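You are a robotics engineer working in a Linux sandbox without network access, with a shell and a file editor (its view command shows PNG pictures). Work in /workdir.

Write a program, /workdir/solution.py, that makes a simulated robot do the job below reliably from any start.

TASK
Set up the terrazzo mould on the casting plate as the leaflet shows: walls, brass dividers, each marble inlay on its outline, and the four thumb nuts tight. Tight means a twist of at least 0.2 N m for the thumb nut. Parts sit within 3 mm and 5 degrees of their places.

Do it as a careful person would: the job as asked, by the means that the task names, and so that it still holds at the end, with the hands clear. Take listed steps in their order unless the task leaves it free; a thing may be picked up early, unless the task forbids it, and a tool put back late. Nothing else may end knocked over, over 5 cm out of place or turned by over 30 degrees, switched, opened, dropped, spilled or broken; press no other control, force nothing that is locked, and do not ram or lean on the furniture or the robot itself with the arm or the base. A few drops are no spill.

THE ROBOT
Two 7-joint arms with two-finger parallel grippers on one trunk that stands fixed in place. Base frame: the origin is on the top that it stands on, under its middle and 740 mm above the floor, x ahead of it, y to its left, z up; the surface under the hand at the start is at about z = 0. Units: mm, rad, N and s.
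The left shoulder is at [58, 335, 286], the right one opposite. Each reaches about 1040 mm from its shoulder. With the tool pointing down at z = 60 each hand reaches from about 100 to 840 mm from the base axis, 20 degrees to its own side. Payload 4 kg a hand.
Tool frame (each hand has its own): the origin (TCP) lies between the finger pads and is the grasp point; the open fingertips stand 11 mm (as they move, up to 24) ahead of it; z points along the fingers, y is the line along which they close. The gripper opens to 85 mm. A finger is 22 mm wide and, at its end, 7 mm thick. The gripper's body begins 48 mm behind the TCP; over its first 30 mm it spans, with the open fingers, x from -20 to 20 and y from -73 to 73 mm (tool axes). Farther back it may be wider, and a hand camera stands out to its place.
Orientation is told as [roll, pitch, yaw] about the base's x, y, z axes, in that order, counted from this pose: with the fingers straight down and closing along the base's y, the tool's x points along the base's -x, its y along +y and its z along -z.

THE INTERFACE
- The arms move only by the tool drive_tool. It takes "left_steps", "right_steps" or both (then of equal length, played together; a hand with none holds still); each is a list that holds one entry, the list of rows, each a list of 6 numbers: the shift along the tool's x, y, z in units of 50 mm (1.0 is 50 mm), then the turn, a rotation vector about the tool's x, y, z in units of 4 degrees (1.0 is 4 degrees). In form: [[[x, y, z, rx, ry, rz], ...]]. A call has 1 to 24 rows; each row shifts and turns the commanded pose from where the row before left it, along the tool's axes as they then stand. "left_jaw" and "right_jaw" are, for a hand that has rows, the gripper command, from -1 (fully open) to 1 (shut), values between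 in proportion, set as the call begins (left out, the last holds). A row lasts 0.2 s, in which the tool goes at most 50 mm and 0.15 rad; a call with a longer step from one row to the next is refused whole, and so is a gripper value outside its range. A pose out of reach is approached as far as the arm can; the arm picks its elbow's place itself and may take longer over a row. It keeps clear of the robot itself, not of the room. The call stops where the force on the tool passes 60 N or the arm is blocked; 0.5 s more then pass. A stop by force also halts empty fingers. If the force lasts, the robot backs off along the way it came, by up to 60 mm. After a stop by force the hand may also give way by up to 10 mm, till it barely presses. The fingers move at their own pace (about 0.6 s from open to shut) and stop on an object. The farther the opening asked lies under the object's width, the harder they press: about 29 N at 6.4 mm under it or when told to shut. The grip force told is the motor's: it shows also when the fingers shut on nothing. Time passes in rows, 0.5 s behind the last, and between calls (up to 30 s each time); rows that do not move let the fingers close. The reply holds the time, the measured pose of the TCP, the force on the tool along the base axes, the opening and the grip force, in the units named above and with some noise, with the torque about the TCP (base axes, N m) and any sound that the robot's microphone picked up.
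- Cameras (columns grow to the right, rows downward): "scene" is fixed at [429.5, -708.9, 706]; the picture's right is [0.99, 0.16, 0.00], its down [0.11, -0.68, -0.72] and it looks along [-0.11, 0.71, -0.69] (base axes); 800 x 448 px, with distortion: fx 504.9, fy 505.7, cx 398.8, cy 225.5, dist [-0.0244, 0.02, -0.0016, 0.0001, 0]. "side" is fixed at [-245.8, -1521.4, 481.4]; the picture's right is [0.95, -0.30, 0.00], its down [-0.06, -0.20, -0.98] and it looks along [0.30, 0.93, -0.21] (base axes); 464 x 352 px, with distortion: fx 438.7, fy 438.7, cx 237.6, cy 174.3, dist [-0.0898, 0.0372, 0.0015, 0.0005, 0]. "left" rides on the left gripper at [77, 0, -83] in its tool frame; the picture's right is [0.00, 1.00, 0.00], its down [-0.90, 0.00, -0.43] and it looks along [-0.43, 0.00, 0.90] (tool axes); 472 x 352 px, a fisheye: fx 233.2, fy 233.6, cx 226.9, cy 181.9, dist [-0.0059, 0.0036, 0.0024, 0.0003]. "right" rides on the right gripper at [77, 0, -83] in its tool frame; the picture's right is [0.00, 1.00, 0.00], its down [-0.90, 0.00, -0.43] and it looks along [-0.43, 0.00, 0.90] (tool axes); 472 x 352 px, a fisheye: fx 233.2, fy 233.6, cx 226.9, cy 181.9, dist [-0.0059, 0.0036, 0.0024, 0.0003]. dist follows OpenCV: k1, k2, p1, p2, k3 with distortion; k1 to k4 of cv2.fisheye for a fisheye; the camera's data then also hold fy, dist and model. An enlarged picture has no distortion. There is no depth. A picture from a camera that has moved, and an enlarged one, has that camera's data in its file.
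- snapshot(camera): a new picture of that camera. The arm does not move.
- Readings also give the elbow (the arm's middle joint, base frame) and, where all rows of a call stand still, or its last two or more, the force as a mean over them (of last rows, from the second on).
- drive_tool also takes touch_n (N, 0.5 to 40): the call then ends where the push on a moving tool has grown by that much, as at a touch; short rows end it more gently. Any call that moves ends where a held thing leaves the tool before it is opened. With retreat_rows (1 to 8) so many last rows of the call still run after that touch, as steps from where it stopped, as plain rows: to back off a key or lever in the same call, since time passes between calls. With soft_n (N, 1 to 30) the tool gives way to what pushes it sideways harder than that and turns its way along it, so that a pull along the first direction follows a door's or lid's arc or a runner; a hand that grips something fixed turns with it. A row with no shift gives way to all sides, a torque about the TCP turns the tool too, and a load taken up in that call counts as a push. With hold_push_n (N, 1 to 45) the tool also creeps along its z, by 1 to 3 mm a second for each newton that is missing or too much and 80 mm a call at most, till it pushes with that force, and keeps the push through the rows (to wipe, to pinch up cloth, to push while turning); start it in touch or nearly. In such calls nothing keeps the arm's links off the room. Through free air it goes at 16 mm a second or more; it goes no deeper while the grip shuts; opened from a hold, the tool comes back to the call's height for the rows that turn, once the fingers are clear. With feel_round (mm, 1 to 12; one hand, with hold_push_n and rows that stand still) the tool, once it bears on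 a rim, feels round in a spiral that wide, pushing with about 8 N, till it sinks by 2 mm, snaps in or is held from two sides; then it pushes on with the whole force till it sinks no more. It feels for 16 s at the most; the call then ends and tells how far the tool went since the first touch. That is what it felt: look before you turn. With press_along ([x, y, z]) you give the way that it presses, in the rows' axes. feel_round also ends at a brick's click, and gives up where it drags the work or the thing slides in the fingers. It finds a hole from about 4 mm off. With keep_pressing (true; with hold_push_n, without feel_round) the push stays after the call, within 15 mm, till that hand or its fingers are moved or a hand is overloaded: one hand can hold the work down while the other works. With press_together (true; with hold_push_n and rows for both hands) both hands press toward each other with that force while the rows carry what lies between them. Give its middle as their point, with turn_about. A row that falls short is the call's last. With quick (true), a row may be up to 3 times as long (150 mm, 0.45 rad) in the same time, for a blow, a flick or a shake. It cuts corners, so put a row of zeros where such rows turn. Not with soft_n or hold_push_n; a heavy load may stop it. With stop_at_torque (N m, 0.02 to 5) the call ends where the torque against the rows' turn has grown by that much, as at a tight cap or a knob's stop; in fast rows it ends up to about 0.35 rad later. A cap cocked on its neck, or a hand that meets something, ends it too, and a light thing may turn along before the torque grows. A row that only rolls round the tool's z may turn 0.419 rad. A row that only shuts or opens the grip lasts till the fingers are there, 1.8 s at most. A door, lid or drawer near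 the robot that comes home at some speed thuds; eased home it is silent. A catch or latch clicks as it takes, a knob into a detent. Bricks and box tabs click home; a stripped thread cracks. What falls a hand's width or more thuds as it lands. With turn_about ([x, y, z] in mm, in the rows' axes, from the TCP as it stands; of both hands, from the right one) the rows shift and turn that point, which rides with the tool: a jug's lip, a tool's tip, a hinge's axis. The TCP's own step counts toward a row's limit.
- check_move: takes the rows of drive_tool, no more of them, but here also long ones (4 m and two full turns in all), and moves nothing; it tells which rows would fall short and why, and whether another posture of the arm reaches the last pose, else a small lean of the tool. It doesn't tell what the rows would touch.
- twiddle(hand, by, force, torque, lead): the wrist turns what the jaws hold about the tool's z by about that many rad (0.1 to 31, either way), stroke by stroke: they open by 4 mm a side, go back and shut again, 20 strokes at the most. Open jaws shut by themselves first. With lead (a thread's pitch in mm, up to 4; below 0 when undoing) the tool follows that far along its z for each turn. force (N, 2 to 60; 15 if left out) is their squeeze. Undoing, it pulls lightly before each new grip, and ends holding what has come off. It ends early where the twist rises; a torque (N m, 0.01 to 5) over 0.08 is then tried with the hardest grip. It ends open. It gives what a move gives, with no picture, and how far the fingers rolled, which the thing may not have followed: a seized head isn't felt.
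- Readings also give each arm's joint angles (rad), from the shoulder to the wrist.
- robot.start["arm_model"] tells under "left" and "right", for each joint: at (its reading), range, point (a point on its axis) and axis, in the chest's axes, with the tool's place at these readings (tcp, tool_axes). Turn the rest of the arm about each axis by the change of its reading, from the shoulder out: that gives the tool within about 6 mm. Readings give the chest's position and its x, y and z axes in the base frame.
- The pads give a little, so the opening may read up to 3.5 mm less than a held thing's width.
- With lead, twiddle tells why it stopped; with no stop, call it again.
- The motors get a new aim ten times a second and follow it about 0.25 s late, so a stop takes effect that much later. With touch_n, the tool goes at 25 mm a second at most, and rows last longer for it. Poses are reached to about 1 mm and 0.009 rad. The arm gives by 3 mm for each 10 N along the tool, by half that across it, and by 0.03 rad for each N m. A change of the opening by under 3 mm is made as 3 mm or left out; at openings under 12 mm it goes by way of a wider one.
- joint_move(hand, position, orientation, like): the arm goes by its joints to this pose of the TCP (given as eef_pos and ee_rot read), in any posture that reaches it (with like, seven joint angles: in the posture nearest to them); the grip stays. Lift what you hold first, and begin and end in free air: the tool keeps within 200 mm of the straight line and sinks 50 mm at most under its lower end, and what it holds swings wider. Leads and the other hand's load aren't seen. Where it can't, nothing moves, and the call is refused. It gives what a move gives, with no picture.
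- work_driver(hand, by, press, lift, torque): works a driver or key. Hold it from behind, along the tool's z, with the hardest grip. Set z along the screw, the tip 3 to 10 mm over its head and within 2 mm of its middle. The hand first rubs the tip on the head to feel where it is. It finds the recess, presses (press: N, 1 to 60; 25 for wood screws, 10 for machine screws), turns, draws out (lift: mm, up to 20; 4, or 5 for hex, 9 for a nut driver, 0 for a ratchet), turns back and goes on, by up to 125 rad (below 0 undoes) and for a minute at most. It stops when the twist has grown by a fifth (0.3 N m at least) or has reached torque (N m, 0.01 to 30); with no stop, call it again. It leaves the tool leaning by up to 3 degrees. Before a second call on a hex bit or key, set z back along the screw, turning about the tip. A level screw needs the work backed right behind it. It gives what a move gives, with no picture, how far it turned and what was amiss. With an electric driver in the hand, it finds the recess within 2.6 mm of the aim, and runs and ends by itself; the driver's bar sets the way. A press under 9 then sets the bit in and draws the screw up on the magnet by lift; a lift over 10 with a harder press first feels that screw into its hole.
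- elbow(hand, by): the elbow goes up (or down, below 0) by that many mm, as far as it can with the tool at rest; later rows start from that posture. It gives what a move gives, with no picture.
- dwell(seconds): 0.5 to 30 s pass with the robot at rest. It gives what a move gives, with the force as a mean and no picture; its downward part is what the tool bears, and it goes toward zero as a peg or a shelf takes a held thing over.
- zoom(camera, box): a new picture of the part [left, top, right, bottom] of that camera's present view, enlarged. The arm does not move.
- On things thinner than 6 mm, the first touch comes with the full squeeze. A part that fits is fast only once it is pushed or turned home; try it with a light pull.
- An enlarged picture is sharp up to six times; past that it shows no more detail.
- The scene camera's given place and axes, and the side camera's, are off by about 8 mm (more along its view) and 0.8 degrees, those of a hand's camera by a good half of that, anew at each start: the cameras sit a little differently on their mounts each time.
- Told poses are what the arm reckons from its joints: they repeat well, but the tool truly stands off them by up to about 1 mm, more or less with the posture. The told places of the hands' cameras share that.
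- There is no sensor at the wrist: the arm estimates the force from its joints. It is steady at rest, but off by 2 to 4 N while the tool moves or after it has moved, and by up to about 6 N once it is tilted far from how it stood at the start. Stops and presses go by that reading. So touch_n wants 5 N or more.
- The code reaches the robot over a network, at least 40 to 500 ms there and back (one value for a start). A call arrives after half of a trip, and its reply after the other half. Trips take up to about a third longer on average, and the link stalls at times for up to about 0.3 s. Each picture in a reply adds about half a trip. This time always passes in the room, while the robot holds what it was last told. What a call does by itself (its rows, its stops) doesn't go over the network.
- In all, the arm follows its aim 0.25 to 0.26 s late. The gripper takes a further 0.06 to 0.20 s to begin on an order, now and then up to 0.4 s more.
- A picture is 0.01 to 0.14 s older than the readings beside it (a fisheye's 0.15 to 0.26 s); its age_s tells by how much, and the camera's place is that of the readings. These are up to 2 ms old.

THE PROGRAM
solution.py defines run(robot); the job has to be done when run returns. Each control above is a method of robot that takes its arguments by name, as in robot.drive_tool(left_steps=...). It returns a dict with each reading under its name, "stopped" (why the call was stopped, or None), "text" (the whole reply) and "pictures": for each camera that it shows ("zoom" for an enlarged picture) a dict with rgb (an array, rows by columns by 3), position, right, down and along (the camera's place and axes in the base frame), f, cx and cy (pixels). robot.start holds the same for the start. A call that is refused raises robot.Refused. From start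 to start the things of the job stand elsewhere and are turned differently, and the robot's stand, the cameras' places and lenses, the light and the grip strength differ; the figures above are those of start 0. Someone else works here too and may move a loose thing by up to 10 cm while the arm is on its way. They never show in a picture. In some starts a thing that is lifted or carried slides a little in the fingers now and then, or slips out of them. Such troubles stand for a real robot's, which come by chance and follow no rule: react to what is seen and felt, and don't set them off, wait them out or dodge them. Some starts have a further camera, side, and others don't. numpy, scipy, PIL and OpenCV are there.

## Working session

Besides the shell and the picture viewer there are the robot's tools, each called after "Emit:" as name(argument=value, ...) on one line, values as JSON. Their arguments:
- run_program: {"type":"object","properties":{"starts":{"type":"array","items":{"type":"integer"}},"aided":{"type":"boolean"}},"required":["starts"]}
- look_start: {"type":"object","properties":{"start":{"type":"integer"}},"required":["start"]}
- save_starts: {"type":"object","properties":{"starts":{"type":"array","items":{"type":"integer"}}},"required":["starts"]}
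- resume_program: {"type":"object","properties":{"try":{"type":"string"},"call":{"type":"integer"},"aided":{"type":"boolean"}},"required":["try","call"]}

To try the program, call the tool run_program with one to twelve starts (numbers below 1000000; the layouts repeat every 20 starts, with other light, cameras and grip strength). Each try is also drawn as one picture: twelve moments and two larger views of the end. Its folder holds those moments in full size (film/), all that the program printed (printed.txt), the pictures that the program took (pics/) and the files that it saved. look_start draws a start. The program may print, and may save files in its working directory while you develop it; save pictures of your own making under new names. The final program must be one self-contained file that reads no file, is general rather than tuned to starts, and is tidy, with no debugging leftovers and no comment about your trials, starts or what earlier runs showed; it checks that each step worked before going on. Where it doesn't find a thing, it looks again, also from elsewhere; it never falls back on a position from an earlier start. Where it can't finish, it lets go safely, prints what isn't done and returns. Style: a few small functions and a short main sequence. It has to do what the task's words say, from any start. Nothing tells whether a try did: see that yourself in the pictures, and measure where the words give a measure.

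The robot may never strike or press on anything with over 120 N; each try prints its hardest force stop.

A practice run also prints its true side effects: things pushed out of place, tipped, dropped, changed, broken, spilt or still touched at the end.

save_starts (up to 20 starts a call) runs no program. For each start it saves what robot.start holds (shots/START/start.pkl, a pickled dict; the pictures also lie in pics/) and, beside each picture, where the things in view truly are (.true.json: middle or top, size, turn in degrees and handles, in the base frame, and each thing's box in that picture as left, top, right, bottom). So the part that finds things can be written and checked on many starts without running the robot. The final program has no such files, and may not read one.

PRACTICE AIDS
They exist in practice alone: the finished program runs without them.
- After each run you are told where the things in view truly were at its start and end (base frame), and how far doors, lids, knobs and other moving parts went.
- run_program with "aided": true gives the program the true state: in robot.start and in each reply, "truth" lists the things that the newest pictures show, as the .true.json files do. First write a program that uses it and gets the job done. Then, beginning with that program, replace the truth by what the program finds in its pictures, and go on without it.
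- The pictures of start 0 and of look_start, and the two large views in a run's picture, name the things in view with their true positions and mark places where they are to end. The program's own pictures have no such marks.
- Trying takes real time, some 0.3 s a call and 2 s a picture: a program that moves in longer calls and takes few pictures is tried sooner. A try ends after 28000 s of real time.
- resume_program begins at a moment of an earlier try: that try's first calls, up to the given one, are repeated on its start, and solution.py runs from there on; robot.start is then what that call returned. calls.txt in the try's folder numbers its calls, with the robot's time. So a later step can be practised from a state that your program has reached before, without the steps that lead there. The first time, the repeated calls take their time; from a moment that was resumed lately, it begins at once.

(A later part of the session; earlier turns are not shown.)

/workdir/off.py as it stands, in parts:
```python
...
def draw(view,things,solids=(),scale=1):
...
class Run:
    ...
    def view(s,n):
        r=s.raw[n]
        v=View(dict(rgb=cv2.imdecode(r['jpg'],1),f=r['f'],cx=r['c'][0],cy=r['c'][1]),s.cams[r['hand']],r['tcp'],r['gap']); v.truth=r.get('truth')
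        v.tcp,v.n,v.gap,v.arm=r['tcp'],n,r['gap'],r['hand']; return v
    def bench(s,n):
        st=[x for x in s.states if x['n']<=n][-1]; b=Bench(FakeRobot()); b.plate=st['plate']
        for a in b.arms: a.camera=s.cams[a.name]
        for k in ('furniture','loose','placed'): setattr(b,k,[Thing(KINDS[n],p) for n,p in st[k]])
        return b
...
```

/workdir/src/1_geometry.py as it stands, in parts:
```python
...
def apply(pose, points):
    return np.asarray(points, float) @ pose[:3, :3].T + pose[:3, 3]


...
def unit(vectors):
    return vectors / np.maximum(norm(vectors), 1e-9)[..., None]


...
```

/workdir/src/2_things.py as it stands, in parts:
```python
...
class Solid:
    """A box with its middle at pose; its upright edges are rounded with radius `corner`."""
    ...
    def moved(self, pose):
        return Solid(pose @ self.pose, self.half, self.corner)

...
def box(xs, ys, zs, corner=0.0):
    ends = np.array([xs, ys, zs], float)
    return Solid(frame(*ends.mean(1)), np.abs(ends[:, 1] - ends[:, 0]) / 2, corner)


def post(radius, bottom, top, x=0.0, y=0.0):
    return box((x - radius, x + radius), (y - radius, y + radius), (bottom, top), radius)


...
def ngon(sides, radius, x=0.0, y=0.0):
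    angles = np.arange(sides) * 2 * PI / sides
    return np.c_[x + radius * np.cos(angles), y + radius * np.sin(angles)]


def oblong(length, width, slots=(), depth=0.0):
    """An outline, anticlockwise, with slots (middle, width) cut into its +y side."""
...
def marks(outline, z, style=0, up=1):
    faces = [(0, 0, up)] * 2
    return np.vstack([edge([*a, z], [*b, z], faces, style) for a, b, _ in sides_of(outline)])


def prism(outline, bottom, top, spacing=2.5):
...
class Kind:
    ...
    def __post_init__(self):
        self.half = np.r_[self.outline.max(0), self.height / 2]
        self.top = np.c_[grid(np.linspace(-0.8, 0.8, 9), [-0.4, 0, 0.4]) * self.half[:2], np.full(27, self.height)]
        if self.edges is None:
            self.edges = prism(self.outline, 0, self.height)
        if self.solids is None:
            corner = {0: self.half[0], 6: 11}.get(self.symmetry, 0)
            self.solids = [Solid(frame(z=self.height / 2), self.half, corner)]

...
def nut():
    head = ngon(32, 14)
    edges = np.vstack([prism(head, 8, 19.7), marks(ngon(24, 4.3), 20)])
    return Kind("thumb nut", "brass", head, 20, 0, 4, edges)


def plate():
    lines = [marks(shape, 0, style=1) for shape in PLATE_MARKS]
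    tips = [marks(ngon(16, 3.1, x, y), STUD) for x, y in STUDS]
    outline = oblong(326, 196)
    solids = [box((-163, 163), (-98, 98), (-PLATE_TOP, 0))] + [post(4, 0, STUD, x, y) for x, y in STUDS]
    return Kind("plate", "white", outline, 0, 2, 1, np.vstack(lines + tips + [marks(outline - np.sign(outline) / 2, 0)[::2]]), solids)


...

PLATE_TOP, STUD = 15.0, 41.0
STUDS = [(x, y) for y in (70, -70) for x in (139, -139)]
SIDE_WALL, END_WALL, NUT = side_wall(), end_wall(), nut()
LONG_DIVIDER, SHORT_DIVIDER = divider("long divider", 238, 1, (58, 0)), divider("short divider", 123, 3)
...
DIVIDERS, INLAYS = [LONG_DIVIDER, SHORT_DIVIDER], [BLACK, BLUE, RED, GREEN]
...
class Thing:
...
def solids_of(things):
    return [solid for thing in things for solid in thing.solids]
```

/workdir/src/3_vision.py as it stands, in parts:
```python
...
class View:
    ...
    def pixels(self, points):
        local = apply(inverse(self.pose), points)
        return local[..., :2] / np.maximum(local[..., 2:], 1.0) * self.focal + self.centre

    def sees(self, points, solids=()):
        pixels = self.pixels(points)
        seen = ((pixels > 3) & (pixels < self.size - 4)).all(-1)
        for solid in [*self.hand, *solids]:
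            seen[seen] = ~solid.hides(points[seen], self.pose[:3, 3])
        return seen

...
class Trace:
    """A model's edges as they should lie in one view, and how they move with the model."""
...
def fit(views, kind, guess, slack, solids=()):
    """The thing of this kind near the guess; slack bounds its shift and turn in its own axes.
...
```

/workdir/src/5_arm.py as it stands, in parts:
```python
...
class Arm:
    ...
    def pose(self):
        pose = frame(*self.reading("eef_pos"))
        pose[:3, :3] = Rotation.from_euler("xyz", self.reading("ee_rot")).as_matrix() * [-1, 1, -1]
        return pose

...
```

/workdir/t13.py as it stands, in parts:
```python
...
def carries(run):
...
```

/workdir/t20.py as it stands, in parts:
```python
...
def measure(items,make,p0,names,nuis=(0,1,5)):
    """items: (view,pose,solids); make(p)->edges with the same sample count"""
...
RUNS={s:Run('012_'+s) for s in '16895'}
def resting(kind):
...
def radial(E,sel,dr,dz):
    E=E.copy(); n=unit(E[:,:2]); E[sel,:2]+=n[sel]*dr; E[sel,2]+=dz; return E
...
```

```bash
cd /workdir && python - <<'E'
s=open('src/2_things.py').read()
s=s.replace("""        if self.edges is None:
            self.edges = prism(self.outline, 0, self.height)
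""","""        if self.edges is None:
            self.edges = prism(self.outline * (1 - BEVEL / self.half[1]), 0, self.height)
""")
s=s.replace("""    edges = np.vstack([prism(head, 8, 19.7), marks(ngon(24, 4.3), 20)])""","""    edges = np.vstack([prism(ngon(32, 14 - BEVEL), 8.5, 19.8), marks(ngon(24, 4.3), 20)])""")
s=s.replace("""    tips = [marks(ngon(16, 3.1, x, y), STUD) for x, y in STUDS]
    outline = oblong(326, 196)
    solids = [box((-163, 163), (-98, 98), (-PLATE_TOP, 0))] + [post(4, 0, STUD, x, y) for x, y in STUDS]
    return Kind("plate", "white", outline, 0, 2, 1, np.vstack(lines + tips + [marks(outline - np.sign(outline) / 2, 0)[::2]]), solids)
""","""    tips = [marks(ngon(16, 3.35, x, y), STUD) for x, y in STUDS]
    solids = [box((-165, 165), (-100, 100), (-PLATE_TOP, 0))] + [post(4, 0, STUD, x, y) for x, y in STUDS]
    return Kind("plate", "white", oblong(330, 200), 0, 2, 1, np.vstack(lines + tips), solids)
""")
s=s.replace("PLATE_TOP, STUD = 15.0, 41.0","PLATE_TOP, STUD, BEVEL = 15.0, 41.3, 0.27")
open('src/2_things.py','w').write(s)
E
cat > t21.py <<'E'
from t20 import *
def seated(kind):
    out=[]
    for s,r in RUNS.items():
        fs=[f for f in r.fits if f['kind']=='mould' and f['views'][0]<500][::5]
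        for f in fs:
            n=f['views'][0]; b=r.bench(n); v=r.view(n)
            for t in b.placed:
                if t.kind is kind:
                    sol=[Solid(*x) for x in f['solids']]+solids_of([o for o in b.placed if o is not t])+[c.moved(t.pose) for c in kind.core]
                    if len(Trace(v,kind.edges,t.pose,sol).points)>40: out.append((v,t.pose,sol))
    return out
for k in (SIDE_WALL,END_WALL,LONG_DIVIDER,SHORT_DIVIDER):
    E0=k.edges; H=k.height; al=abs(E0[:,3])>.9; cr=abs(E0[:,4])>.9; top=E0[:,2]>H-.1; bot=E0[:,2]<.1
    end=abs(E0[:,0])>k.half[0]-1.3; lip=abs(E0[:,2]-25.5)<.01
    def mk(p):
        E=E0.copy(); sy=np.sign(E[:,1]); sx=np.sign(E[:,0])
        E[al&top,1]+=sy[al&top]*p[0]; E[top,2]+=p[1]; E[al&bot,1]+=sy[al&bot]*p[2]; E[end&~al,0]+=sx[end&~al]*p[3]; E[lip&cr,2]+=p[4]; return E
    for name,it in (('resting',resting(k)),('seated',seated(k))):
        print(k.name,name,end=' '); measure(it,mk,[0]*5,['top dy','top dz','bot dy','end dx','lip dz'])
E
python t21.py; python t13.py | cut -c1-140
```

```text
side wall resting 29 support 0.78 top dy 0.06±0.04 top dz -0.20±0.14 bot dy -0.17±0.29 end dx -0.30±0.16 lip dz 2.01±0.15
side wall seated 93 support 0.72 top dy -0.09±0.02 top dz -0.15±0.08 bot dy -0.24±0.09 end dx -0.15±0.11 lip dz -0.25±0.09
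end wall resting 46 support 0.83 top dy -0.10±0.03 top dz 0.42±0.46 bot dy -0.95±0.33 end dx -0.51±0.18 lip dz 1.26±0.53
end wall seated 23 support 0.82 top dy -0.10±0.03 top dz -0.43±0.41 bot dy -0.06±0.19 end dx -0.03±0.23 lip dz -0.03±0.46
long divider resting 10 support 0.90 top dy 0.13±0.06 top dz -1.21±0.46 bot dy 0.00±13.42 end dx 0.42±0.33 lip dz 0.00±13.42
long divider seated 44 support 0.80 top dy 0.09±0.02 top dz -0.80±0.11 bot dy -0.28±0.07 end dx 0.00±13.42 lip dz 0.00±13.42
short divider resting 69 support 0.97 top dy 0.15±0.02 top dz -0.70±0.36 bot dy -0.31±0.13 end dx 0.40±0.15 lip dz 0.00±13.42
short divider seated 58 support 0.90 top dy 0.08±0.02 top dz -0.88±0.16 bot dy -0.21±0.07 end dx 0.00±13.42 lip dz 0.00±13.42
side wall
0  82 0.27 x -1.6 | 0.27 x  0.5 z -8.1 p  5.5 | true -76.9  -0.0 t0    1  85 0.61 x -1.0 | 0.63 x  0.8 z -1.3 p -2.9 | true  -1.0   0.2 t0
1 110 0.53 x -1.0 | 0.48 x -0.4 z  0.7 p -1.6 | true  -1.1  -0.3 t0    3  82 0.64 x -0.6 | 0.74 x -0.6 z  0.2 p -0.8 | true  -0.7   0.3 t0
4  84 0.64 x -0.7 | 0.74 x -0.7 z -0.8 p  0.2 | true  -0.9  -0.2 t0    4 108 0.58 x  0.1 | 0.61 x  0.1 z -0.3 p  0.0 | true  -0.1   0.5 t0
5  83 0.51 x -0.3 | 0.54 x -0.0 z -0.3 p -0.6 | true  -0.2   0.1 t0    5 112 0.34 x -0.6 | 0.67 x  0.2 z -3.9 p  1.8 | true  -0.9  -4.9 t2
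6  81 0.53 x  0.0 | 0.68 x  0.2 z -1.0 p -0.0 | true  -0.2   0.3 t0    6 111 0.51 x -0.5 | 0.57 x -0.4 z -0.2 p -0.1 | true   0.2   0.2 t0
8  80 0.60 x  0.1 | 0.68 x  0.1 z -0.2 p  0.2 | true  -0.1   0.5 t0    8  92 0.41 x  1.1 | 0.60 x -0.3 z  3.2 p -1.1 | true  -0.1   2.5 t0
8 111 0.47 x -0.8 | 0.59 x -0.7 z -0.7 p -0.1 | true  -0.8   0.2 t0    9  83 0.57 x  0.9 | 0.58 x  0.6 z  0.6 p  0.8 | true   0.9   0.4 t0
9 111 0.50 x -1.4 | 0.67 x -1.5 z  0.8 p -0.5 | true  -1.0  -0.4 t1    
end wall
1 135 0.59 x  0.4 | 0.66 x -0.1 z -0.4 p -0.2 | true  -0.4   0.3 t0    1 165 0.47 x -0.6 | 0.63 x -0.0 z -0.8 p  0.1 | true  -0.1  -0.5 t1
4 143 0.54 x  0.2 | 0.67 x  0.1 z -0.6 p -0.3 | true   0.1  -0.0 t0    4 180 0.47 x -0.1 | 0.72 x  0.3 z -3.0 p -4.0 | true   0.2  -3.3 t4
4 194 0.44 x  0.9 | 0.66 x  0.9 z -2.7 p -3.8 | true   1.4  -4.4 t5    5 152 0.49 x  0.0 | 0.73 x  0.2 z  0.8 p  1.5 | true  -0.1   0.3 t0
5 180 0.55 x  0.1 | 0.64 x  0.1 z -0.2 p  0.3 | true  -0.0  -0.2 t0    6 137 0.65 x -0.6 | 0.72 x -0.3 z  0.6 p -0.5 | true   0.9   0.9 t0
6 190 0.69 x  0.2 | 0.72 x -0.1 z -0.3 p -0.4 | true  -0.0   0.2 t0    8 139 0.58 x  0.0 | 0.65 x -0.3 z -0.2 p -0.6 | true   1.0   0.2 t0
8 151 0.58 x -1.6 | 0.66 x  0.8 z  1.9 p -0.4 | true   1.2   2.1 t1    8 171 0.57 x -0.0 | 0.67 x  0.0 z -0.3 p  0.2 | true   0.1   0.5 t0
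9 138 0.60 x  0.7 | 0.66 x  0.6 z -0.4 p -0.1 | true   0.7  -0.5 t0    9 150 0.55 x -1.1 | 0.68 x  1.1 z  1.4 p  0.3 | true   1.4   1.4 t1
9 178 0.60 x -0.5 | 0.68 x -0.5 z -0.2 p  0.2 | true  -0.5   0.0 t0    
long divider
1 191 0.68 x -0.0 | 0.64 x -0.1 z -0.1 p  0.1 | true  -0.0   0.4 t0    5 206 0.61 x -0.6 | 0.61 x -0.1 z -0.2 p -1.6 | true  -0.2   0.2 t0
6 218 0.67 x  0.0 | 0.64 x  0.2 z  2.4 p -2.4 | true  -0.1  -0.2 t0    8 200 0.64 x  0.0 | 0.44 x -0.6 z -2.0 p -1.9 | true  -0.0   0.5 t0
9 204 0.65 x  0.2 | 0.59 x -0.5 z -0.5 p  1.7 | true   0.3  -0.0 t0    
short divider
1 218 0.92 x  0.0 | 0.92 x  0.2 z  0.2 p -0.1 | true  -0.8   0.6 t0    1 243 0.86 x  0.5 | 0.86 x  0.5 z -0.0 p  0.0 | true   1.0   0.0 t0
1 268 0.85 x -0.1 | 0.85 x  0.0 z  0.2 p -0.0 | true   0.2   0.3 t0    5 231 0.73 x -1.2 | 0.90 x -1.1 z -0.1 p -0.4 | true  -0.9   0.0 t0
5 256 0.87 x -0.5 | 0.87 x -0.5 z -0.1 p -0.2 | true  -0.2  -0.0 t0    5 284 0.87 x -0.3 | 0.87 x -0.2 z  0.0 p -0.1 | true  -0.3  -0.1 t0
6 243 0.90 x -0.0 | 0.90 x  0.0 z  0.1 p -0.1 | true  -0.7   0.6 t0    6 268 0.86 x -0.2 | 0.86 x -0.1 z  0.1 p  0.1 | true   0.2  -0.3 t0
6 292 0.86 x -0.1 | 0.86 x -0.1 z -0.1 p  0.0 | true  -0.1  -0.2 t0    8 227 0.85 x -0.2 | 0.85 x -0.0 z  0.3 p -0.0 | true   0.1   0.8 t0
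8 253 0.87 x -0.2 | 0.87 x  0.3 z  1.7 p  0.3 | true   0.7   0.1 t0    8 276 0.86 x -0.4 | 0.86 x -0.4 z -0.0 p  0.1 | true  -0.8  -0.4 t0
9 233 0.80 x  0.3 | 0.80 x  0.3 z -0.1 p  0.3 | true   0.8   0.3 t0    9 281 0.88 x  0.1 | 0.88 x  0.1 z  0.1 p  0.2 | true   1.2   0.3 t0
9 315 0.86 x  0.4 | 0.86 x  0.4 z  0.3 p  0.2 | true   1.5  -0.1 t0    
black hexagon inlay
1 295 0.59 x -0.0 | 0.58 x -1.0 z -1.2 p  0.0 | true  -0.6   0.4 t0    1 340 0.53 x -0.0 | 0.61 x -1.2 z -1.4 p -0.0 | true  -0.7  -0.6 t0
5 310 0.61 x  0.2 | 0.59 x -0.6 z -1.1 p  0.0 | true   0.2   0.8 t1    5 339 0.64 x  0.1 | 0.66 x -0.7 z -1.1 p  0.0 | true   0.3  -0.4 t0
6 320 0.67 x  0.0 | 0.71 x -0.8 z -1.2 p  0.0 | true  -0.6   0.7 t0    6 354 0.62 x -0.5 | 0.70 x -1.5 z -1.3 p  0.0 | true  -0.9  -0.2 t1
8 304 0.58 x -0.0 | 0.56 x -0.6 z -0.7 p  0.0 | true  -0.3  -0.3 t0    8 339 0.67 x -0.4 | 0.63 x -0.8 z -0.5 p  0.0 | true  -0.4   0.3 t0
9 343 0.65 x -0.6 | 0.64 x -1.3 z -0.9 p  0.0 | true  -0.9   0.6 t1    9 376 0.56 x  1.2 | 0.68 x  0.1 z -1.5 p  0.0 | true   0.3   0.2 t0
9 388 0.52 x -0.7 | 0.72 x  1.6 z  2.7 p  0.0 | true   2.5   4.0 t0    
blue round inlay
1 365 0.56 x -0.5 | 0.60 x -1.6 z -1.4 p -0.0 | true  -0.3  -0.8 t0    1 394 0.72 x  0.0 | 0.77 x -1.0 z -1.4 p -0.0 | true   0.9   0.4 t0
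5 370 0.58 x  0.1 | 0.56 x -0.8 z -1.1 p -0.0 | true   0.5   0.2 t0    5 394 0.63 x -0.1 | 0.67 x -0.5 z -0.5 p -0.0 | true   0.7  -0.3 t0
6 380 0.63 x -0.4 | 0.65 x -0.9 z -0.6 p -0.0 | true   1.0  -0.2 t0    6 408 0.66 x -0.8 | 0.69 x -1.5 z -0.8 p -0.0 | true  -0.6  -0.0 t0
8 364 0.64 x -0.9 | 0.70 x -1.3 z -0.6 p -0.0 | true   0.1   0.5 t1    8 392 0.60 x -0.5 | 0.61 x -0.7 z -0.2 p  0.0 | true  -0.9  -0.1 t1
9 412 0.67 x -0.9 | 0.64 x -1.3 z -0.6 p -0.0 | true   0.0   0.2 t1    9 460 0.66 x -1.0 | 0.65 x -1.4 z -0.5 p -0.0 | true  -1.8   1.1 t0
red square inlay
1 419 0.69 x  0.0 | 0.71 x -0.0 z -0.1 p -0.0 | true   0.5   0.1 t1    1 447 0.71 x  0.5 | 0.66 x -0.1 z -0.6 p  0.0 | true   0.6   0.1 t0
5 419 0.60 x  0.8 | 0.72 x -1.0 z -2.1 p -0.0 | true   0.8  -0.4 t0    5 458 0.55 x -0.2 | 0.71 x -1.9 z -1.8 p -0.0 | true  -0.0  -0.1 t0
6 433 0.80 x  0.3 | 0.75 x -0.0 z -0.4 p  0.0 | true  -0.8   0.6 t0    6 510 0.73 x -0.4 | 0.72 x -2.0 z -2.0 p -0.0 | true  -0.5   0.2 t0
8 437 0.71 x  0.3 | 0.76 x -1.5 z -2.1 p -0.0 | true   1.4   0.4 t0    8 484 0.66 x -0.4 | 0.73 x -1.5 z -1.4 p -0.0 | true   0.0   0.3 t1
9 487 0.70 x  0.3 | 0.78 x -0.9 z -1.5 p -0.0 | true   1.0  -0.2 t1    9 516 0.70 x -0.0 | 0.75 x -0.9 z -1.2 p -0.0 | true  -0.2  -0.2 t0
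green round inlay
1 473 0.59 x  0.2 | 0.63 x -0.5 z -0.7 p -0.0 | true  -0.4  -0.3 t0    1 502 0.65 x  0.0 | 0.67 x -0.4 z -0.4 p -0.0 | true  -0.3   0.6 t0
5 484 0.51 x -0.5 | 0.53 x -1.2 z -0.7 p -0.0 | true  -0.1  -0.6 t0    5 518 0.65 x -0.2 | 0.65 x -0.7 z -0.6 p  0.0 | true  -0.4  -0.6 t0
6 540 0.69 x -1.0 | 0.74 x -1.5 z -0.8 p -0.0 | true  -0.3   0.3 t0    6 580 0.61 x  0.2 | 0.68 x -0.4 z -0.7 p -0.0 | true   0.1   0.4 t0
8 508 0.45 x  0.1 | 0.52 x -1.0 z -1.4 p -0.0 | true   1.3  -0.3 t0    8 536 0.55 x  0.4 | 0.60 x -0.3 z -0.7 p -0.0 | true  -0.2   0.3 t0
9 545 0.65 x  0.2 | 0.62 x -0.4 z -0.8 p -0.0 | true   0.5   0.4 t0    9 572 0.64 x  1.0 | 0.63 x  0.7 z -0.3 p  0.0 | true  -0.2  -0.2 t0
thumb nut
1 529 0.61 x  0.5 | 0.79 x -1.4 z -1.7 p -0.0 |                        1 560 0.60 x  1.3 | 0.83 x -0.6 z -1.7 p -0.0 | 
1 588 0.64 x  0.1 | 0.90 x -2.0 z -1.8 p -0.0 |                        1 637 0.53 x  0.6 | 0.81 x -1.2 z -1.7 p -0.0 | 
5 544 0.56 x -0.2 | 0.78 x -1.7 z -1.9 p -0.0 |                        6 605 0.62 x -0.1 | 0.82 x -1.5 z -1.6 p -0.0 | 
6 629 0.54 x -0.8 | 0.83 x -2.7 z -2.1 p -0.0 |                        6 656 0.66 x -0.4 | 0.82 x -1.7 z -1.7 p -0.0 | 
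6 683 0.58 x  0.1 | 0.73 x -1.5 z -1.8 p -0.0 |                        8 562 0.62 x -0.1 | 0.80 x -1.7 z -1.8 p -0.0 | 
8 589 0.52 x -0.3 | 0.82 x -1.9 z -1.9 p -0.0 |                        8 615 0.68 x  0.4 | 0.87 x -1.4 z -1.9 p -0.0 | 
8 642 0.67 x -0.1 | 0.88 x -1.6 z -1.9 p -0.0 |                        9 599 0.60 x -0.1 | 0.82 x -1.6 z -1.9 p -0.0 | 
9 645 0.57 x  0.3 | 0.80 x -1.2 z -1.9 p -0.0 |                        9 675 0.71 x  0.6 | 0.89 x -0.9 z -1.6 p -0.0 | 
9 703 0.62 x  0.1 | 0.79 x -1.2 z -1.6 p -0.0 |                        
```

```bash
cd /workdir && cat > t22.py <<'E'
from t20 import *
from t13 import carries
held={}
for s,r,f,v,k in carries('012'):
    if k in INLAYS+[NUT] and not (s=='9' and v.n==388):
        sol=[Solid(*x) for x in f['solids']]; t=fit([v],k,f['guess'],[2,1.5,0,0,0,.015],sol); held.setdefault(k,[]).append((v,t.pose,sol))
for k in INLAYS:
    E0=k.edges; top=E0[:,2]>23.9; bot=E0[:,2]<.1; sil=E0[:,12]==2
    for it in (held[k],held[k]+resting(k)):
        print(k.name,end=' '); measure(it,lambda p:radial(radial(radial(E0,top,p[0],p[1]),bot,p[2],0),sil,p[3],0),[0]*4,['top dr','top dz','bot dr','sil dr'])
E0=NUT.edges; top=abs(E0[:,2]-19.8)<.01; bot=abs(E0[:,2]-8.5)<.01; sil=E0[:,12]==2; hole=E0[:,2]>19.9
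for it in (held[NUT],held[NUT]+resting(NUT)):
  measure(it,lambda p:radial(radial(radial(radial(E0,top,p[0],p[1]),bot,p[3],p[2]),sil,p[3],0),hole,p[4],p[1]+p[5]),[0]*6,['top dr','top dz','bot dz','sil dr','hole dr','hole dz'])
ims=[draw(v,[Thing(NUT,p)],sol,2)[:,:] for v,p,sol in (held[NUT][0],held[NUT][6],resting(NUT)[0],resting(NUT)[12])]
def crop(im,v,p):
    c=(v.pixels(apply(p,[0,0,14]))*2).astype(int); a=np.clip(c-300,0,None); return im[a[1]:a[1]+600,a[0]:a[0]+600]
cv2.imwrite('v/a.png',mosaic([crop(im,v,p) for im,(v,p,_) in zip(ims,(held[NUT][0],held[NUT][6],resting(NUT)[0],resting(NUT)[12]))],2))
E
python t22.py
```

```text
black hexagon inlay 10 support 0.72 top dr -0.22±0.15 top dz 0.16±1.09 bot dr -0.34±0.76 sil dr 0.23±0.18
black hexagon inlay 39 support 0.83 top dr 0.06±0.04 top dz -1.63±0.36 bot dr 0.95±0.22 sil dr 0.49±0.06
blue round inlay 10 support 0.79 top dr -0.23±0.08 top dz -0.44±0.45 bot dr 0.32±0.32 sil dr 0.15±0.10
blue round inlay 39 support 0.84 top dr -0.05±0.04 top dz -0.62±0.28 bot dr 0.44±0.17 sil dr 0.13±0.05
red square inlay 10 support 0.90 top dr -0.31±0.13 top dz -0.50±0.85 bot dr 0.38±0.85 sil dr 0.32±0.18
red square inlay 47 support 0.88 top dr -0.10±0.05 top dz -0.73±0.33 bot dr 0.55±0.28 sil dr 0.24±0.07
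green round inlay 10 support 0.70 top dr -0.21±0.08 top dz -0.37±0.43 bot dr 0.24±0.31 sil dr 0.11±0.10
green round inlay 35 support 0.79 top dr -0.01±0.05 top dz -0.72±0.29 bot dr 0.45±0.18 sil dr 0.07±0.06
17 support 0.86 top dr -0.29±0.12 top dz -0.33±0.78 bot dz 0.23±0.90 sil dr 0.08±0.15 hole dr 0.03±0.06 hole dz -0.21±0.10
53 support 0.90 top dr -0.00±0.06 top dz -1.95±0.42 bot dz -1.61±0.50 sil dr 0.31±0.08 hole dr 0.06±0.03 hole dz -0.21±0.08
```

View /workdir/v/a.png

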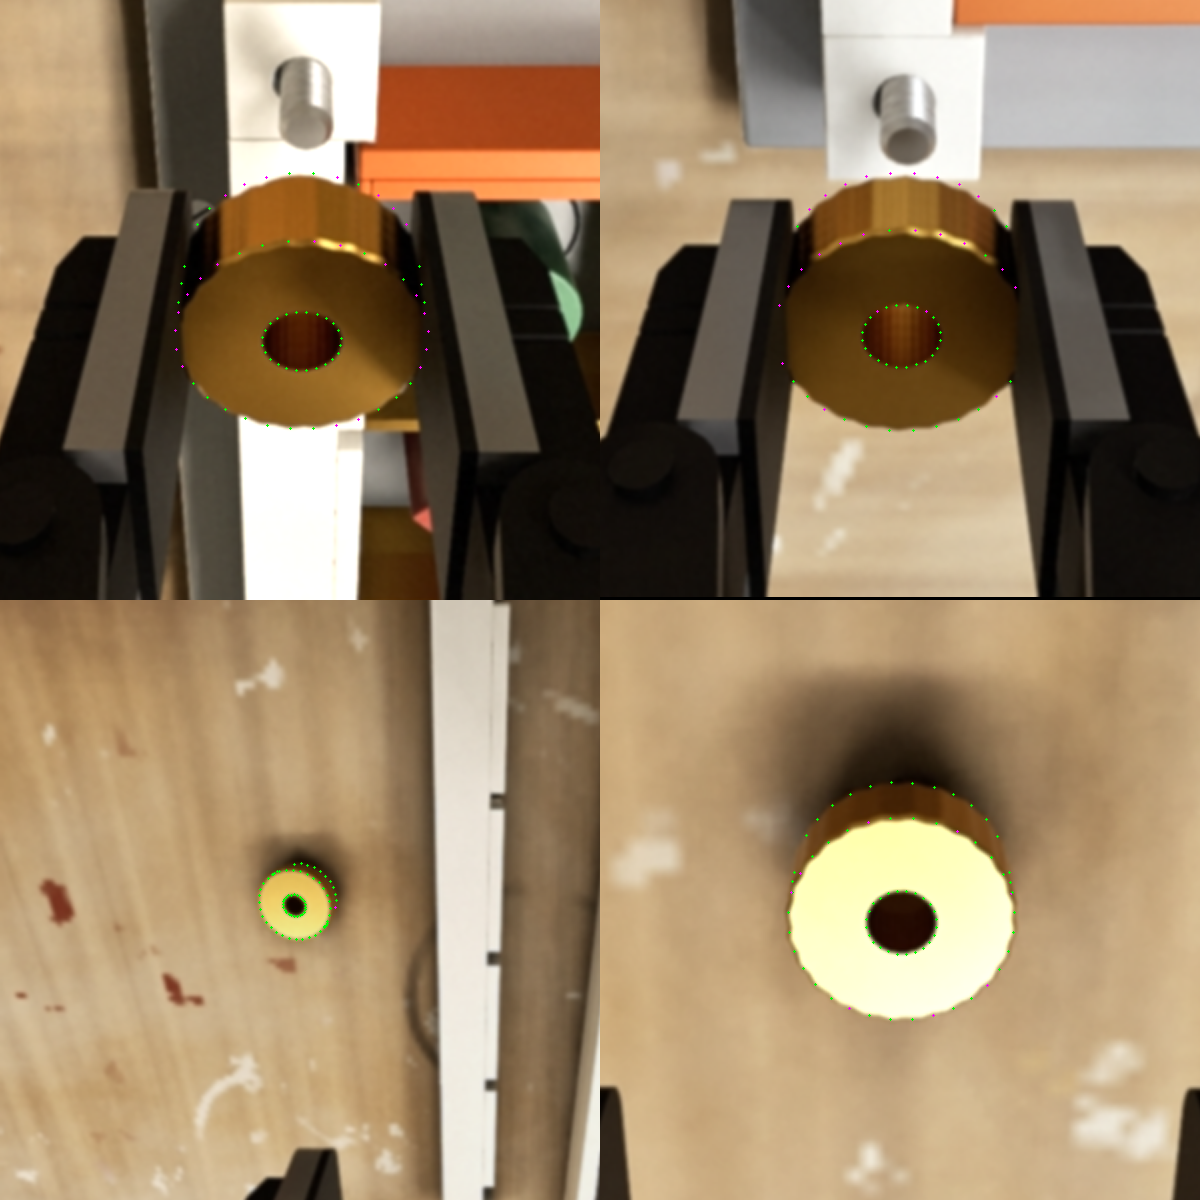

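```bash
cd /workdir && cat > t23.py <<'E'
from t20 import *
res={}
for s,r in RUNS.items():
    n0=r.states[0]['n']; V=[r.view(n) for n in r.raw if n<=n0]; b=r.bench(n0)
    for t in b.loose:
        if t.kind in INLAYS+[NUT]:
            sol=b.solids(but=t); vs=[v for v in V if v.sees(apply(t.pose,t.kind.top),sol).all()]
            rays=np.array([unit(v.pose[:3,3]-t.pose[:3,3]) for v in vs])
            if len(vs)>=2 and np.ptp(rays[:,:2],axis=0).max()>.5:
                k=replace(t.kind,edges=t.kind.edges[t.kind.edges[:,2]>t.kind.height-.5])
                a=fit(vs,k,t.pose,[3,3,4,0,0,.03],sol)
                if a.score>.6: res.setdefault(k.name,[]).append(a.pose[2,3])
for k,z in res.items(): print(k,len(z),np.median(z).round(2),np.std(z).round(2))
E
python t23.py
```

```text
black hexagon inlay 9 0.64 1.19
blue round inlay 8 -0.75 0.85
green round inlay 7 -1.02 0.49
thumb nut 12 -1.4 0.58
red square inlay 8 -0.93 1.0
```

```bash
cd /workdir && python - <<'E'
s=open('src/2_things.py').read()
s=s.replace("prism(self.outline * (1 - BEVEL / self.half[1]), 0, self.height)","prism(self.outline * (1 - 0.2 / self.half[1]), 0, self.height - 0.7)")
s=s.replace("""    head = ngon(32, 14)
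    edges = np.vstack([prism(ngon(32, 14 - BEVEL), 8.5, 19.8), marks(ngon(24, 4.3), 20)])
    return Kind("thumb nut", "brass", head, 20, 0, 4, edges)""","""    edges = np.vstack([prism(ngon(32, 13.75), 7, 18.1), marks(ngon(24, 4.35), 18.1)])
    return Kind("thumb nut", "brass", ngon(32, 14), 19, 0, 4, edges)""")
s=s.replace("PLATE_TOP, STUD, BEVEL = 15.0, 41.3, 0.27","PLATE_TOP, STUD = 15.0, 41.3")
open('src/2_things.py','w').write(s)
E
python t13.py | cut -c1-140 | awk '/black hex/{p=1} p' | awk 'NR%2==1 || /inlay|nut/'
```

```text
black hexagon inlay
5 310 0.69 x -0.2 | 0.68 x -0.0 z  0.2 p -0.0 | true   0.2   0.8 t1    5 339 0.67 x -0.3 | 0.66 x -0.3 z  0.0 p -0.0 | true   0.3  -0.4 t0
8 304 0.68 x -0.5 | 0.67 x -0.2 z  0.4 p  0.0 | true  -0.3  -0.3 t0    8 339 0.71 x -0.8 | 0.69 x -0.6 z  0.3 p -0.0 | true  -0.4   0.3 t0
9 388 0.55 x -1.3 | 0.75 x  1.9 z  3.6 p -0.0 | true   2.5   4.0 t0    
blue round inlay
1 365 0.54 x -1.0 | 0.54 x -2.0 z -1.0 p -0.0 | true  -0.3  -0.8 t0    1 394 0.59 x -0.4 | 0.72 x -1.9 z -1.8 p -0.0 | true   0.9   0.4 t0
6 380 0.52 x -0.7 | 0.50 x -0.2 z  0.5 p -0.0 | true   1.0  -0.2 t0    6 408 0.59 x -1.4 | 0.61 x -2.2 z -0.9 p -0.0 | true  -0.6  -0.0 t0
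9 412 0.52 x -1.4 | 0.58 x -0.8 z  0.6 p -0.0 | true   0.0   0.2 t1    9 460 0.73 x -1.3 | 0.70 x -0.6 z  0.8 p  0.0 | true  -1.8   1.1 t0
red square inlay
1 419 0.68 x -0.7 | 0.61 x -0.0 z  0.5 p -0.0 | true   0.5   0.1 t1    1 447 0.73 x  0.0 | 0.73 x  0.4 z  0.4 p -0.0 | true   0.6   0.1 t0
6 433 0.86 x -0.3 | 0.86 x -0.0 z  0.3 p  0.0 | true  -0.8   0.6 t0    6 510 0.73 x -1.0 | 0.76 x -1.9 z -1.1 p -0.0 | true  -0.5   0.2 t0
9 487 0.76 x -0.2 | 0.82 x -0.4 z -0.1 p -0.0 | true   1.0  -0.2 t1    9 516 0.70 x -0.3 | 0.73 x -0.8 z -0.7 p  0.0 | true  -0.2  -0.2 t0
green round inlay
1 473 0.54 x -0.3 | 0.54 x  0.1 z  0.4 p -0.0 | true  -0.4  -0.3 t0    1 502 0.70 x -0.3 | 0.68 x  0.2 z  0.6 p  0.0 | true  -0.3   0.6 t0
6 540 0.57 x -1.2 | 0.58 x -1.1 z  0.0 p -0.0 | true  -0.3   0.3 t0    6 580 0.68 x -0.1 | 0.65 x  0.0 z  0.2 p  0.0 | true   0.1   0.4 t0
9 545 0.38 x -0.2 | 0.48 x -0.7 z -0.5 p -0.0 | true   0.5   0.4 t0    9 572 0.67 x  0.5 | 0.68 x  0.7 z  0.3 p  0.0 | true  -0.2  -0.2 t0
thumb nut
1 529 0.79 x -1.4 | 0.79 x -1.3 z  0.2 p -0.0 |                        1 560 0.83 x -0.6 | 0.85 x -0.4 z  0.2 p -0.0 | 
5 544 0.81 x -1.6 | 0.81 x -1.7 z -0.1 p -0.0 |                        6 605 0.79 x -1.6 | 0.80 x -1.4 z  0.3 p -0.0 | 
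6 683 0.73 x -1.4 | 0.75 x -1.5 z -0.0 p -0.0 |                        8 562 0.79 x -1.7 | 0.81 x -1.7 z -0.0 p -0.0 | 
8 642 0.89 x -1.5 | 0.89 x -1.5 z -0.0 p -0.0 |                        9 599 0.81 x -1.5 | 0.83 x -1.6 z -0.1 p -0.0 | 
9 703 0.83 x -1.3 | 0.83 x -1.2 z  0.2 p -0.0 |                        
```

```bash
cd /workdir && tail -32 runs/012_start5/log.txt | cut -c1-220; cat runs/012_start5/printed.txt; grep -n twiddle runs/012_start6/log.txt | cut -c1-420 | head -12
```

```text
     #559 l 1 {'left_jaw': -0.01} t1088 [473.5, 432.4, 88.6] F [0.2, 2.1, 0.2] g 42.9   
     #560 l 2  t1090 [473.4, 433.3, 60.1] F [-0.4, 0.9, 0.3] g 42.9   
     #561 l 2  t1091 [474.6, 433.6, 60.6] F [-0.5, 0.7, 0.1] g 42.9   
     #562 l 2  t1092 [473.7, 433.5, 60.2] F [0.0, 0.4, 0.0] g 42.9   
    settled [0.3, 0.4, 0.4, 0.0, 0.0, -0.2]
     #563 l 11 {'touch_n': 7.0} t1096 [473.5, 433.6, 29.8] F [-1.0, 0.9, 0.8] g 42.9   
    settled [0.4, 0.5, -0.6, 0.0, 0.1, 0.2]
     #564 l 1 {'left_jaw': 1.0} t1097 [473.6, 433.8, 30.0] F [-1.0, 1.1, 0.8] g 27.3   
     #565 l 5  t1099 [474.4, 432.6, 59.9] F [-0.8, 0.8, -1.3] g 27.3   
     #566 l 15  t1102 [469.2, 177.8, 100.0] F [-0.6, 0.2, 0.8] g 0.0  STOP in row 12 (left hand): the held thing left the tool {'stopped in row 12 (left hand)': 'the held thing left the tool; the commanded pose is now th
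  TROUBLE in put : stopped in row 12 (left hand): the held thing left the tool; the commanded pose is now the measured one
Traceback (most recent call last):
  File "solution.py", line 1294, in run
    try: globals().get('_main', _run)(_Robot(robot))
         ~~~~~~~~~~~~~~~~~~~~~~~~~~~~^^^^^^^^^^^^^^^
  File "solution.py", line 1217, in run
    put(bench, kind, place)
    ~~~^^^^^^^^^^^^^^^^^^^^
  File "solution.py", line 1249, in g
    try: r = f(*a, **k)
             ~^^^^^^^^^
  File "solution.py", line 1201, in put
    arm.travel(arm.holding(raised(plan.target, entry_height(kind) + 21)), bench.solids())
    ~~~~~~~~~~^^^^^^^^^^^^^^^^^^^^^^^^^^^^^^^^^^^^^^^^^^^^^^^^^^^^^^^^^^^^^^^^^^^^^^^^^^^
  File "solution.py", line 802, in travel
    self.follow(self.route(goal, solids, lowest))
    ~~~~~~~~~~~^^^^^^^^^^^^^^^^^^^^^^^^^^^^^^^^^^
  File "solution.py", line 799, in follow
    raise Trouble(stopped or "the arm fell short")
<run_path>.Trouble: stopped in row 12 (left hand): the held thing left the tool; the commanded pose is now the measured one

END real 1212 cpu 73 calls 566 pics 128
_path>.Trouble: stopped in row 12 (left hand): the held thing left the tool; the commanded pose is now the measured one

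912:     #611 l twiddle0 {'by': 31, 'force': 15, 'torque': 0.35, 'lead': 1.25} t1036 [455.2, -142.9, 84.0] F [0.1, 1.3, -1.2] g 0.0 ('T', [-0.29, 0.1, 0.32], '') STOP  shut on nothing {'fingers rolled': 2.618, 'strokes': 2}
950:     #636 l twiddle0 {'by': 31, 'force': 15, 'torque': 0.35, 'lead': 1.25} t1132 [454.8, 137.3, 79.6] F [0.8, 1.6, 0.3] g 39.3 ('T', [-0.23, 0.19, 0.22], '')  {'fingers rolled': 15.184, 'strokes': 6}
951:     #637 l twiddle0 {'by': 31, 'force': 15, 'torque': 0.35, 'lead': 1.25} t1204 [454.5, 138.2, 76.7] F [-0.8, 2.5, -0.3] g 39.3 ('T', [-0.43, -0.08, -0.04], '')  {'fingers rolled': 15.708, 'strokes': 6}
952:     #638 l twiddle0 {'by': 31, 'force': 15, 'torque': 0.35, 'lead': 1.25} t1255 [454.7, 138.1, 76.5] F [-0.5, 3.2, -2.0] g 39.3 ('T', [-0.5, -0.02, 0.17], '') STOP t at the wrist rose to the torque asked for {'fingers rolled': 7.208, 'strokes': 5}
989:     #661 l twiddle0 {'by': 31, 'force': 15, 'torque': 0.35, 'lead': 1.25} t1309 [314.6, -144.3, 85.2] F [1.5, 2.2, -1.0] g 0.0 ('T', [-0.35, 0.18, 0.07], '') STOP  shut on nothing {'fingers rolled': 2.967, 'strokes': 2}
1031:     #690 l twiddle0 {'by': 31, 'force': 15, 'torque': 0.35, 'lead': 1.25} t1372 [313.0, 136.1, 84.5] F [1.6, 0.7, -0.4] g 0.0 ('T', [-0.22, 0.24, 0.1], '') STOP  shut on nothing {'fingers rolled': 3.142, 'strokes': 2}
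```

```bash
cd /workdir && tail -5 runs/012_start5/calls.txt | cut -c1-300; ls runs/012_start5/film; awk '/PUT side/{c++} c==2' runs/012_start5/log.txt | cut -c1-170 | sed -n 12,32p
```

```text
562 1092.4 s drive_tool
563 1095.6 s drive_tool
564 1097.2 s drive_tool
565 1099.2 s drive_tool
566 1102.4 s drive_tool
00_0s.png
01_45s.png
02_72s.png
03_116s.png
04_197s.png
05_281s.png
06_355s.png
07_495s.png
08_680s.png
09_887s.png
10_987s.png
11_1103s.png
    fit [100] end wall 0.77 [364.1, 355.3, 0.0, 0.0, -0.0, -11.8] d [0.4, 1.1, -0.0, 0.0, -0.0, 0.2] TRUE [-0.1, -0.3, -0.0] yaw 180 tilt 0
    fit [100] end wall 0.75 [259.7, 486.2, -0.0, -0.0, 0.0, -168.5] d [0.7, 1.4, 0.0, -0.0, 0.0, 0.0] TRUE [0.5, -0.9, 0.0] yaw -1 tilt 0
    fit [100] end wall 0.73 [260.1, 486.3, -0.0, 0.0, -0.0, 11.5] d [-0.2, -1.4, -0.0, 0.0, -0.0, 0.0] TRUE [-1.0, 0.9, 0.0] yaw 180 tilt 0
    fit [100] black hexagon inlay 0.90 [175.9, 100.8, -0.0, -0.0, -0.0, 15.1] d [-0.5, 1.1, -0.0, -0.0, -0.0, -0.9] TRUE [-1.3, -1.5, 0.0] yaw 2 tilt 0
    fit [100] blue round inlay 0.83 [272.0, 91.1, 0.0, 0.0, -0.0, 0.0] d [-0.4, -0.1, -0.0, 0.0, -0.0, -0.0] TRUE [-1.0, -1.1, 0.0] yaw -0 tilt 0
    fit [100] red square inlay 0.75 [112.3, 51.1, -0.0, -0.0, 0.0, 23.3] d [1.3, 1.4, -0.0, 0.0, -0.0, 3.6] TRUE [-2.9, -1.0, -0.0] yaw -3 tilt 0
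    fit [100] thumb nut 0.78 [473.1, 432.5, -0.0, 0.0, -0.0, -0.0] d [-0.5, -1.3, -0.0, 0.0, -0.0, -0.0] 
    fit [100] thumb nut 0.86 [234.1, 396.3, -0.0, 0.0, -0.0, 0.0] d [0.2, -1.7, -0.0, -0.0, 0.0, -0.0] 
  plan left c2.6 off-25 d18 p0 r0 o39  [307.1, 299.8, 0.0, -0.0, 0.0, 177.7]
  pick
     #102 l 1 {'left_jaw': 0.08} t249 [332.6, 298.4, 176.1] F [-0.8, 1.1, 0.1] g 39.1   
     #103 l 5  t251 [332.2, 298.0, 60.4] F [-0.1, 1.0, -0.3] g 39.1   
     #104 l 2  t252 [332.3, 298.1, 60.5] F [-0.1, 1.0, -0.3] g 39.1   
     #105 l 2  t254 [333.1, 299.2, 60.2] F [-0.5, 1.2, -0.4] g 39.1   
     #106 l 2  t255 [332.0, 299.0, 60.2] F [0.0, 1.5, -0.2] g 39.1   
    settled [0.1, 0.2, -0.1, 0.2, -0.3, 0.1]
     #107 l 10 {'touch_n': 7.0} t258 [332.2, 298.7, 33.5] F [0.7, 0.4, 0.0] g 39.1   
    settled [-0.1, -0.1, -0.2, -0.2, -0.1, 0.1]
     #108 l 1 {'left_jaw': 1.0} t259 [332.3, 298.9, 33.7] F [0.4, 0.7, -0.2] g 24.1   
     #109 l 5  t261 [331.5, 298.7, 60.8] F [-0.6, 0.9, -1.2] g 24.1   
     #110 l 19  t266 [454.5, -25.3, 110.2] F [-1.6, 0.6, -2.4] g 24.1   
```

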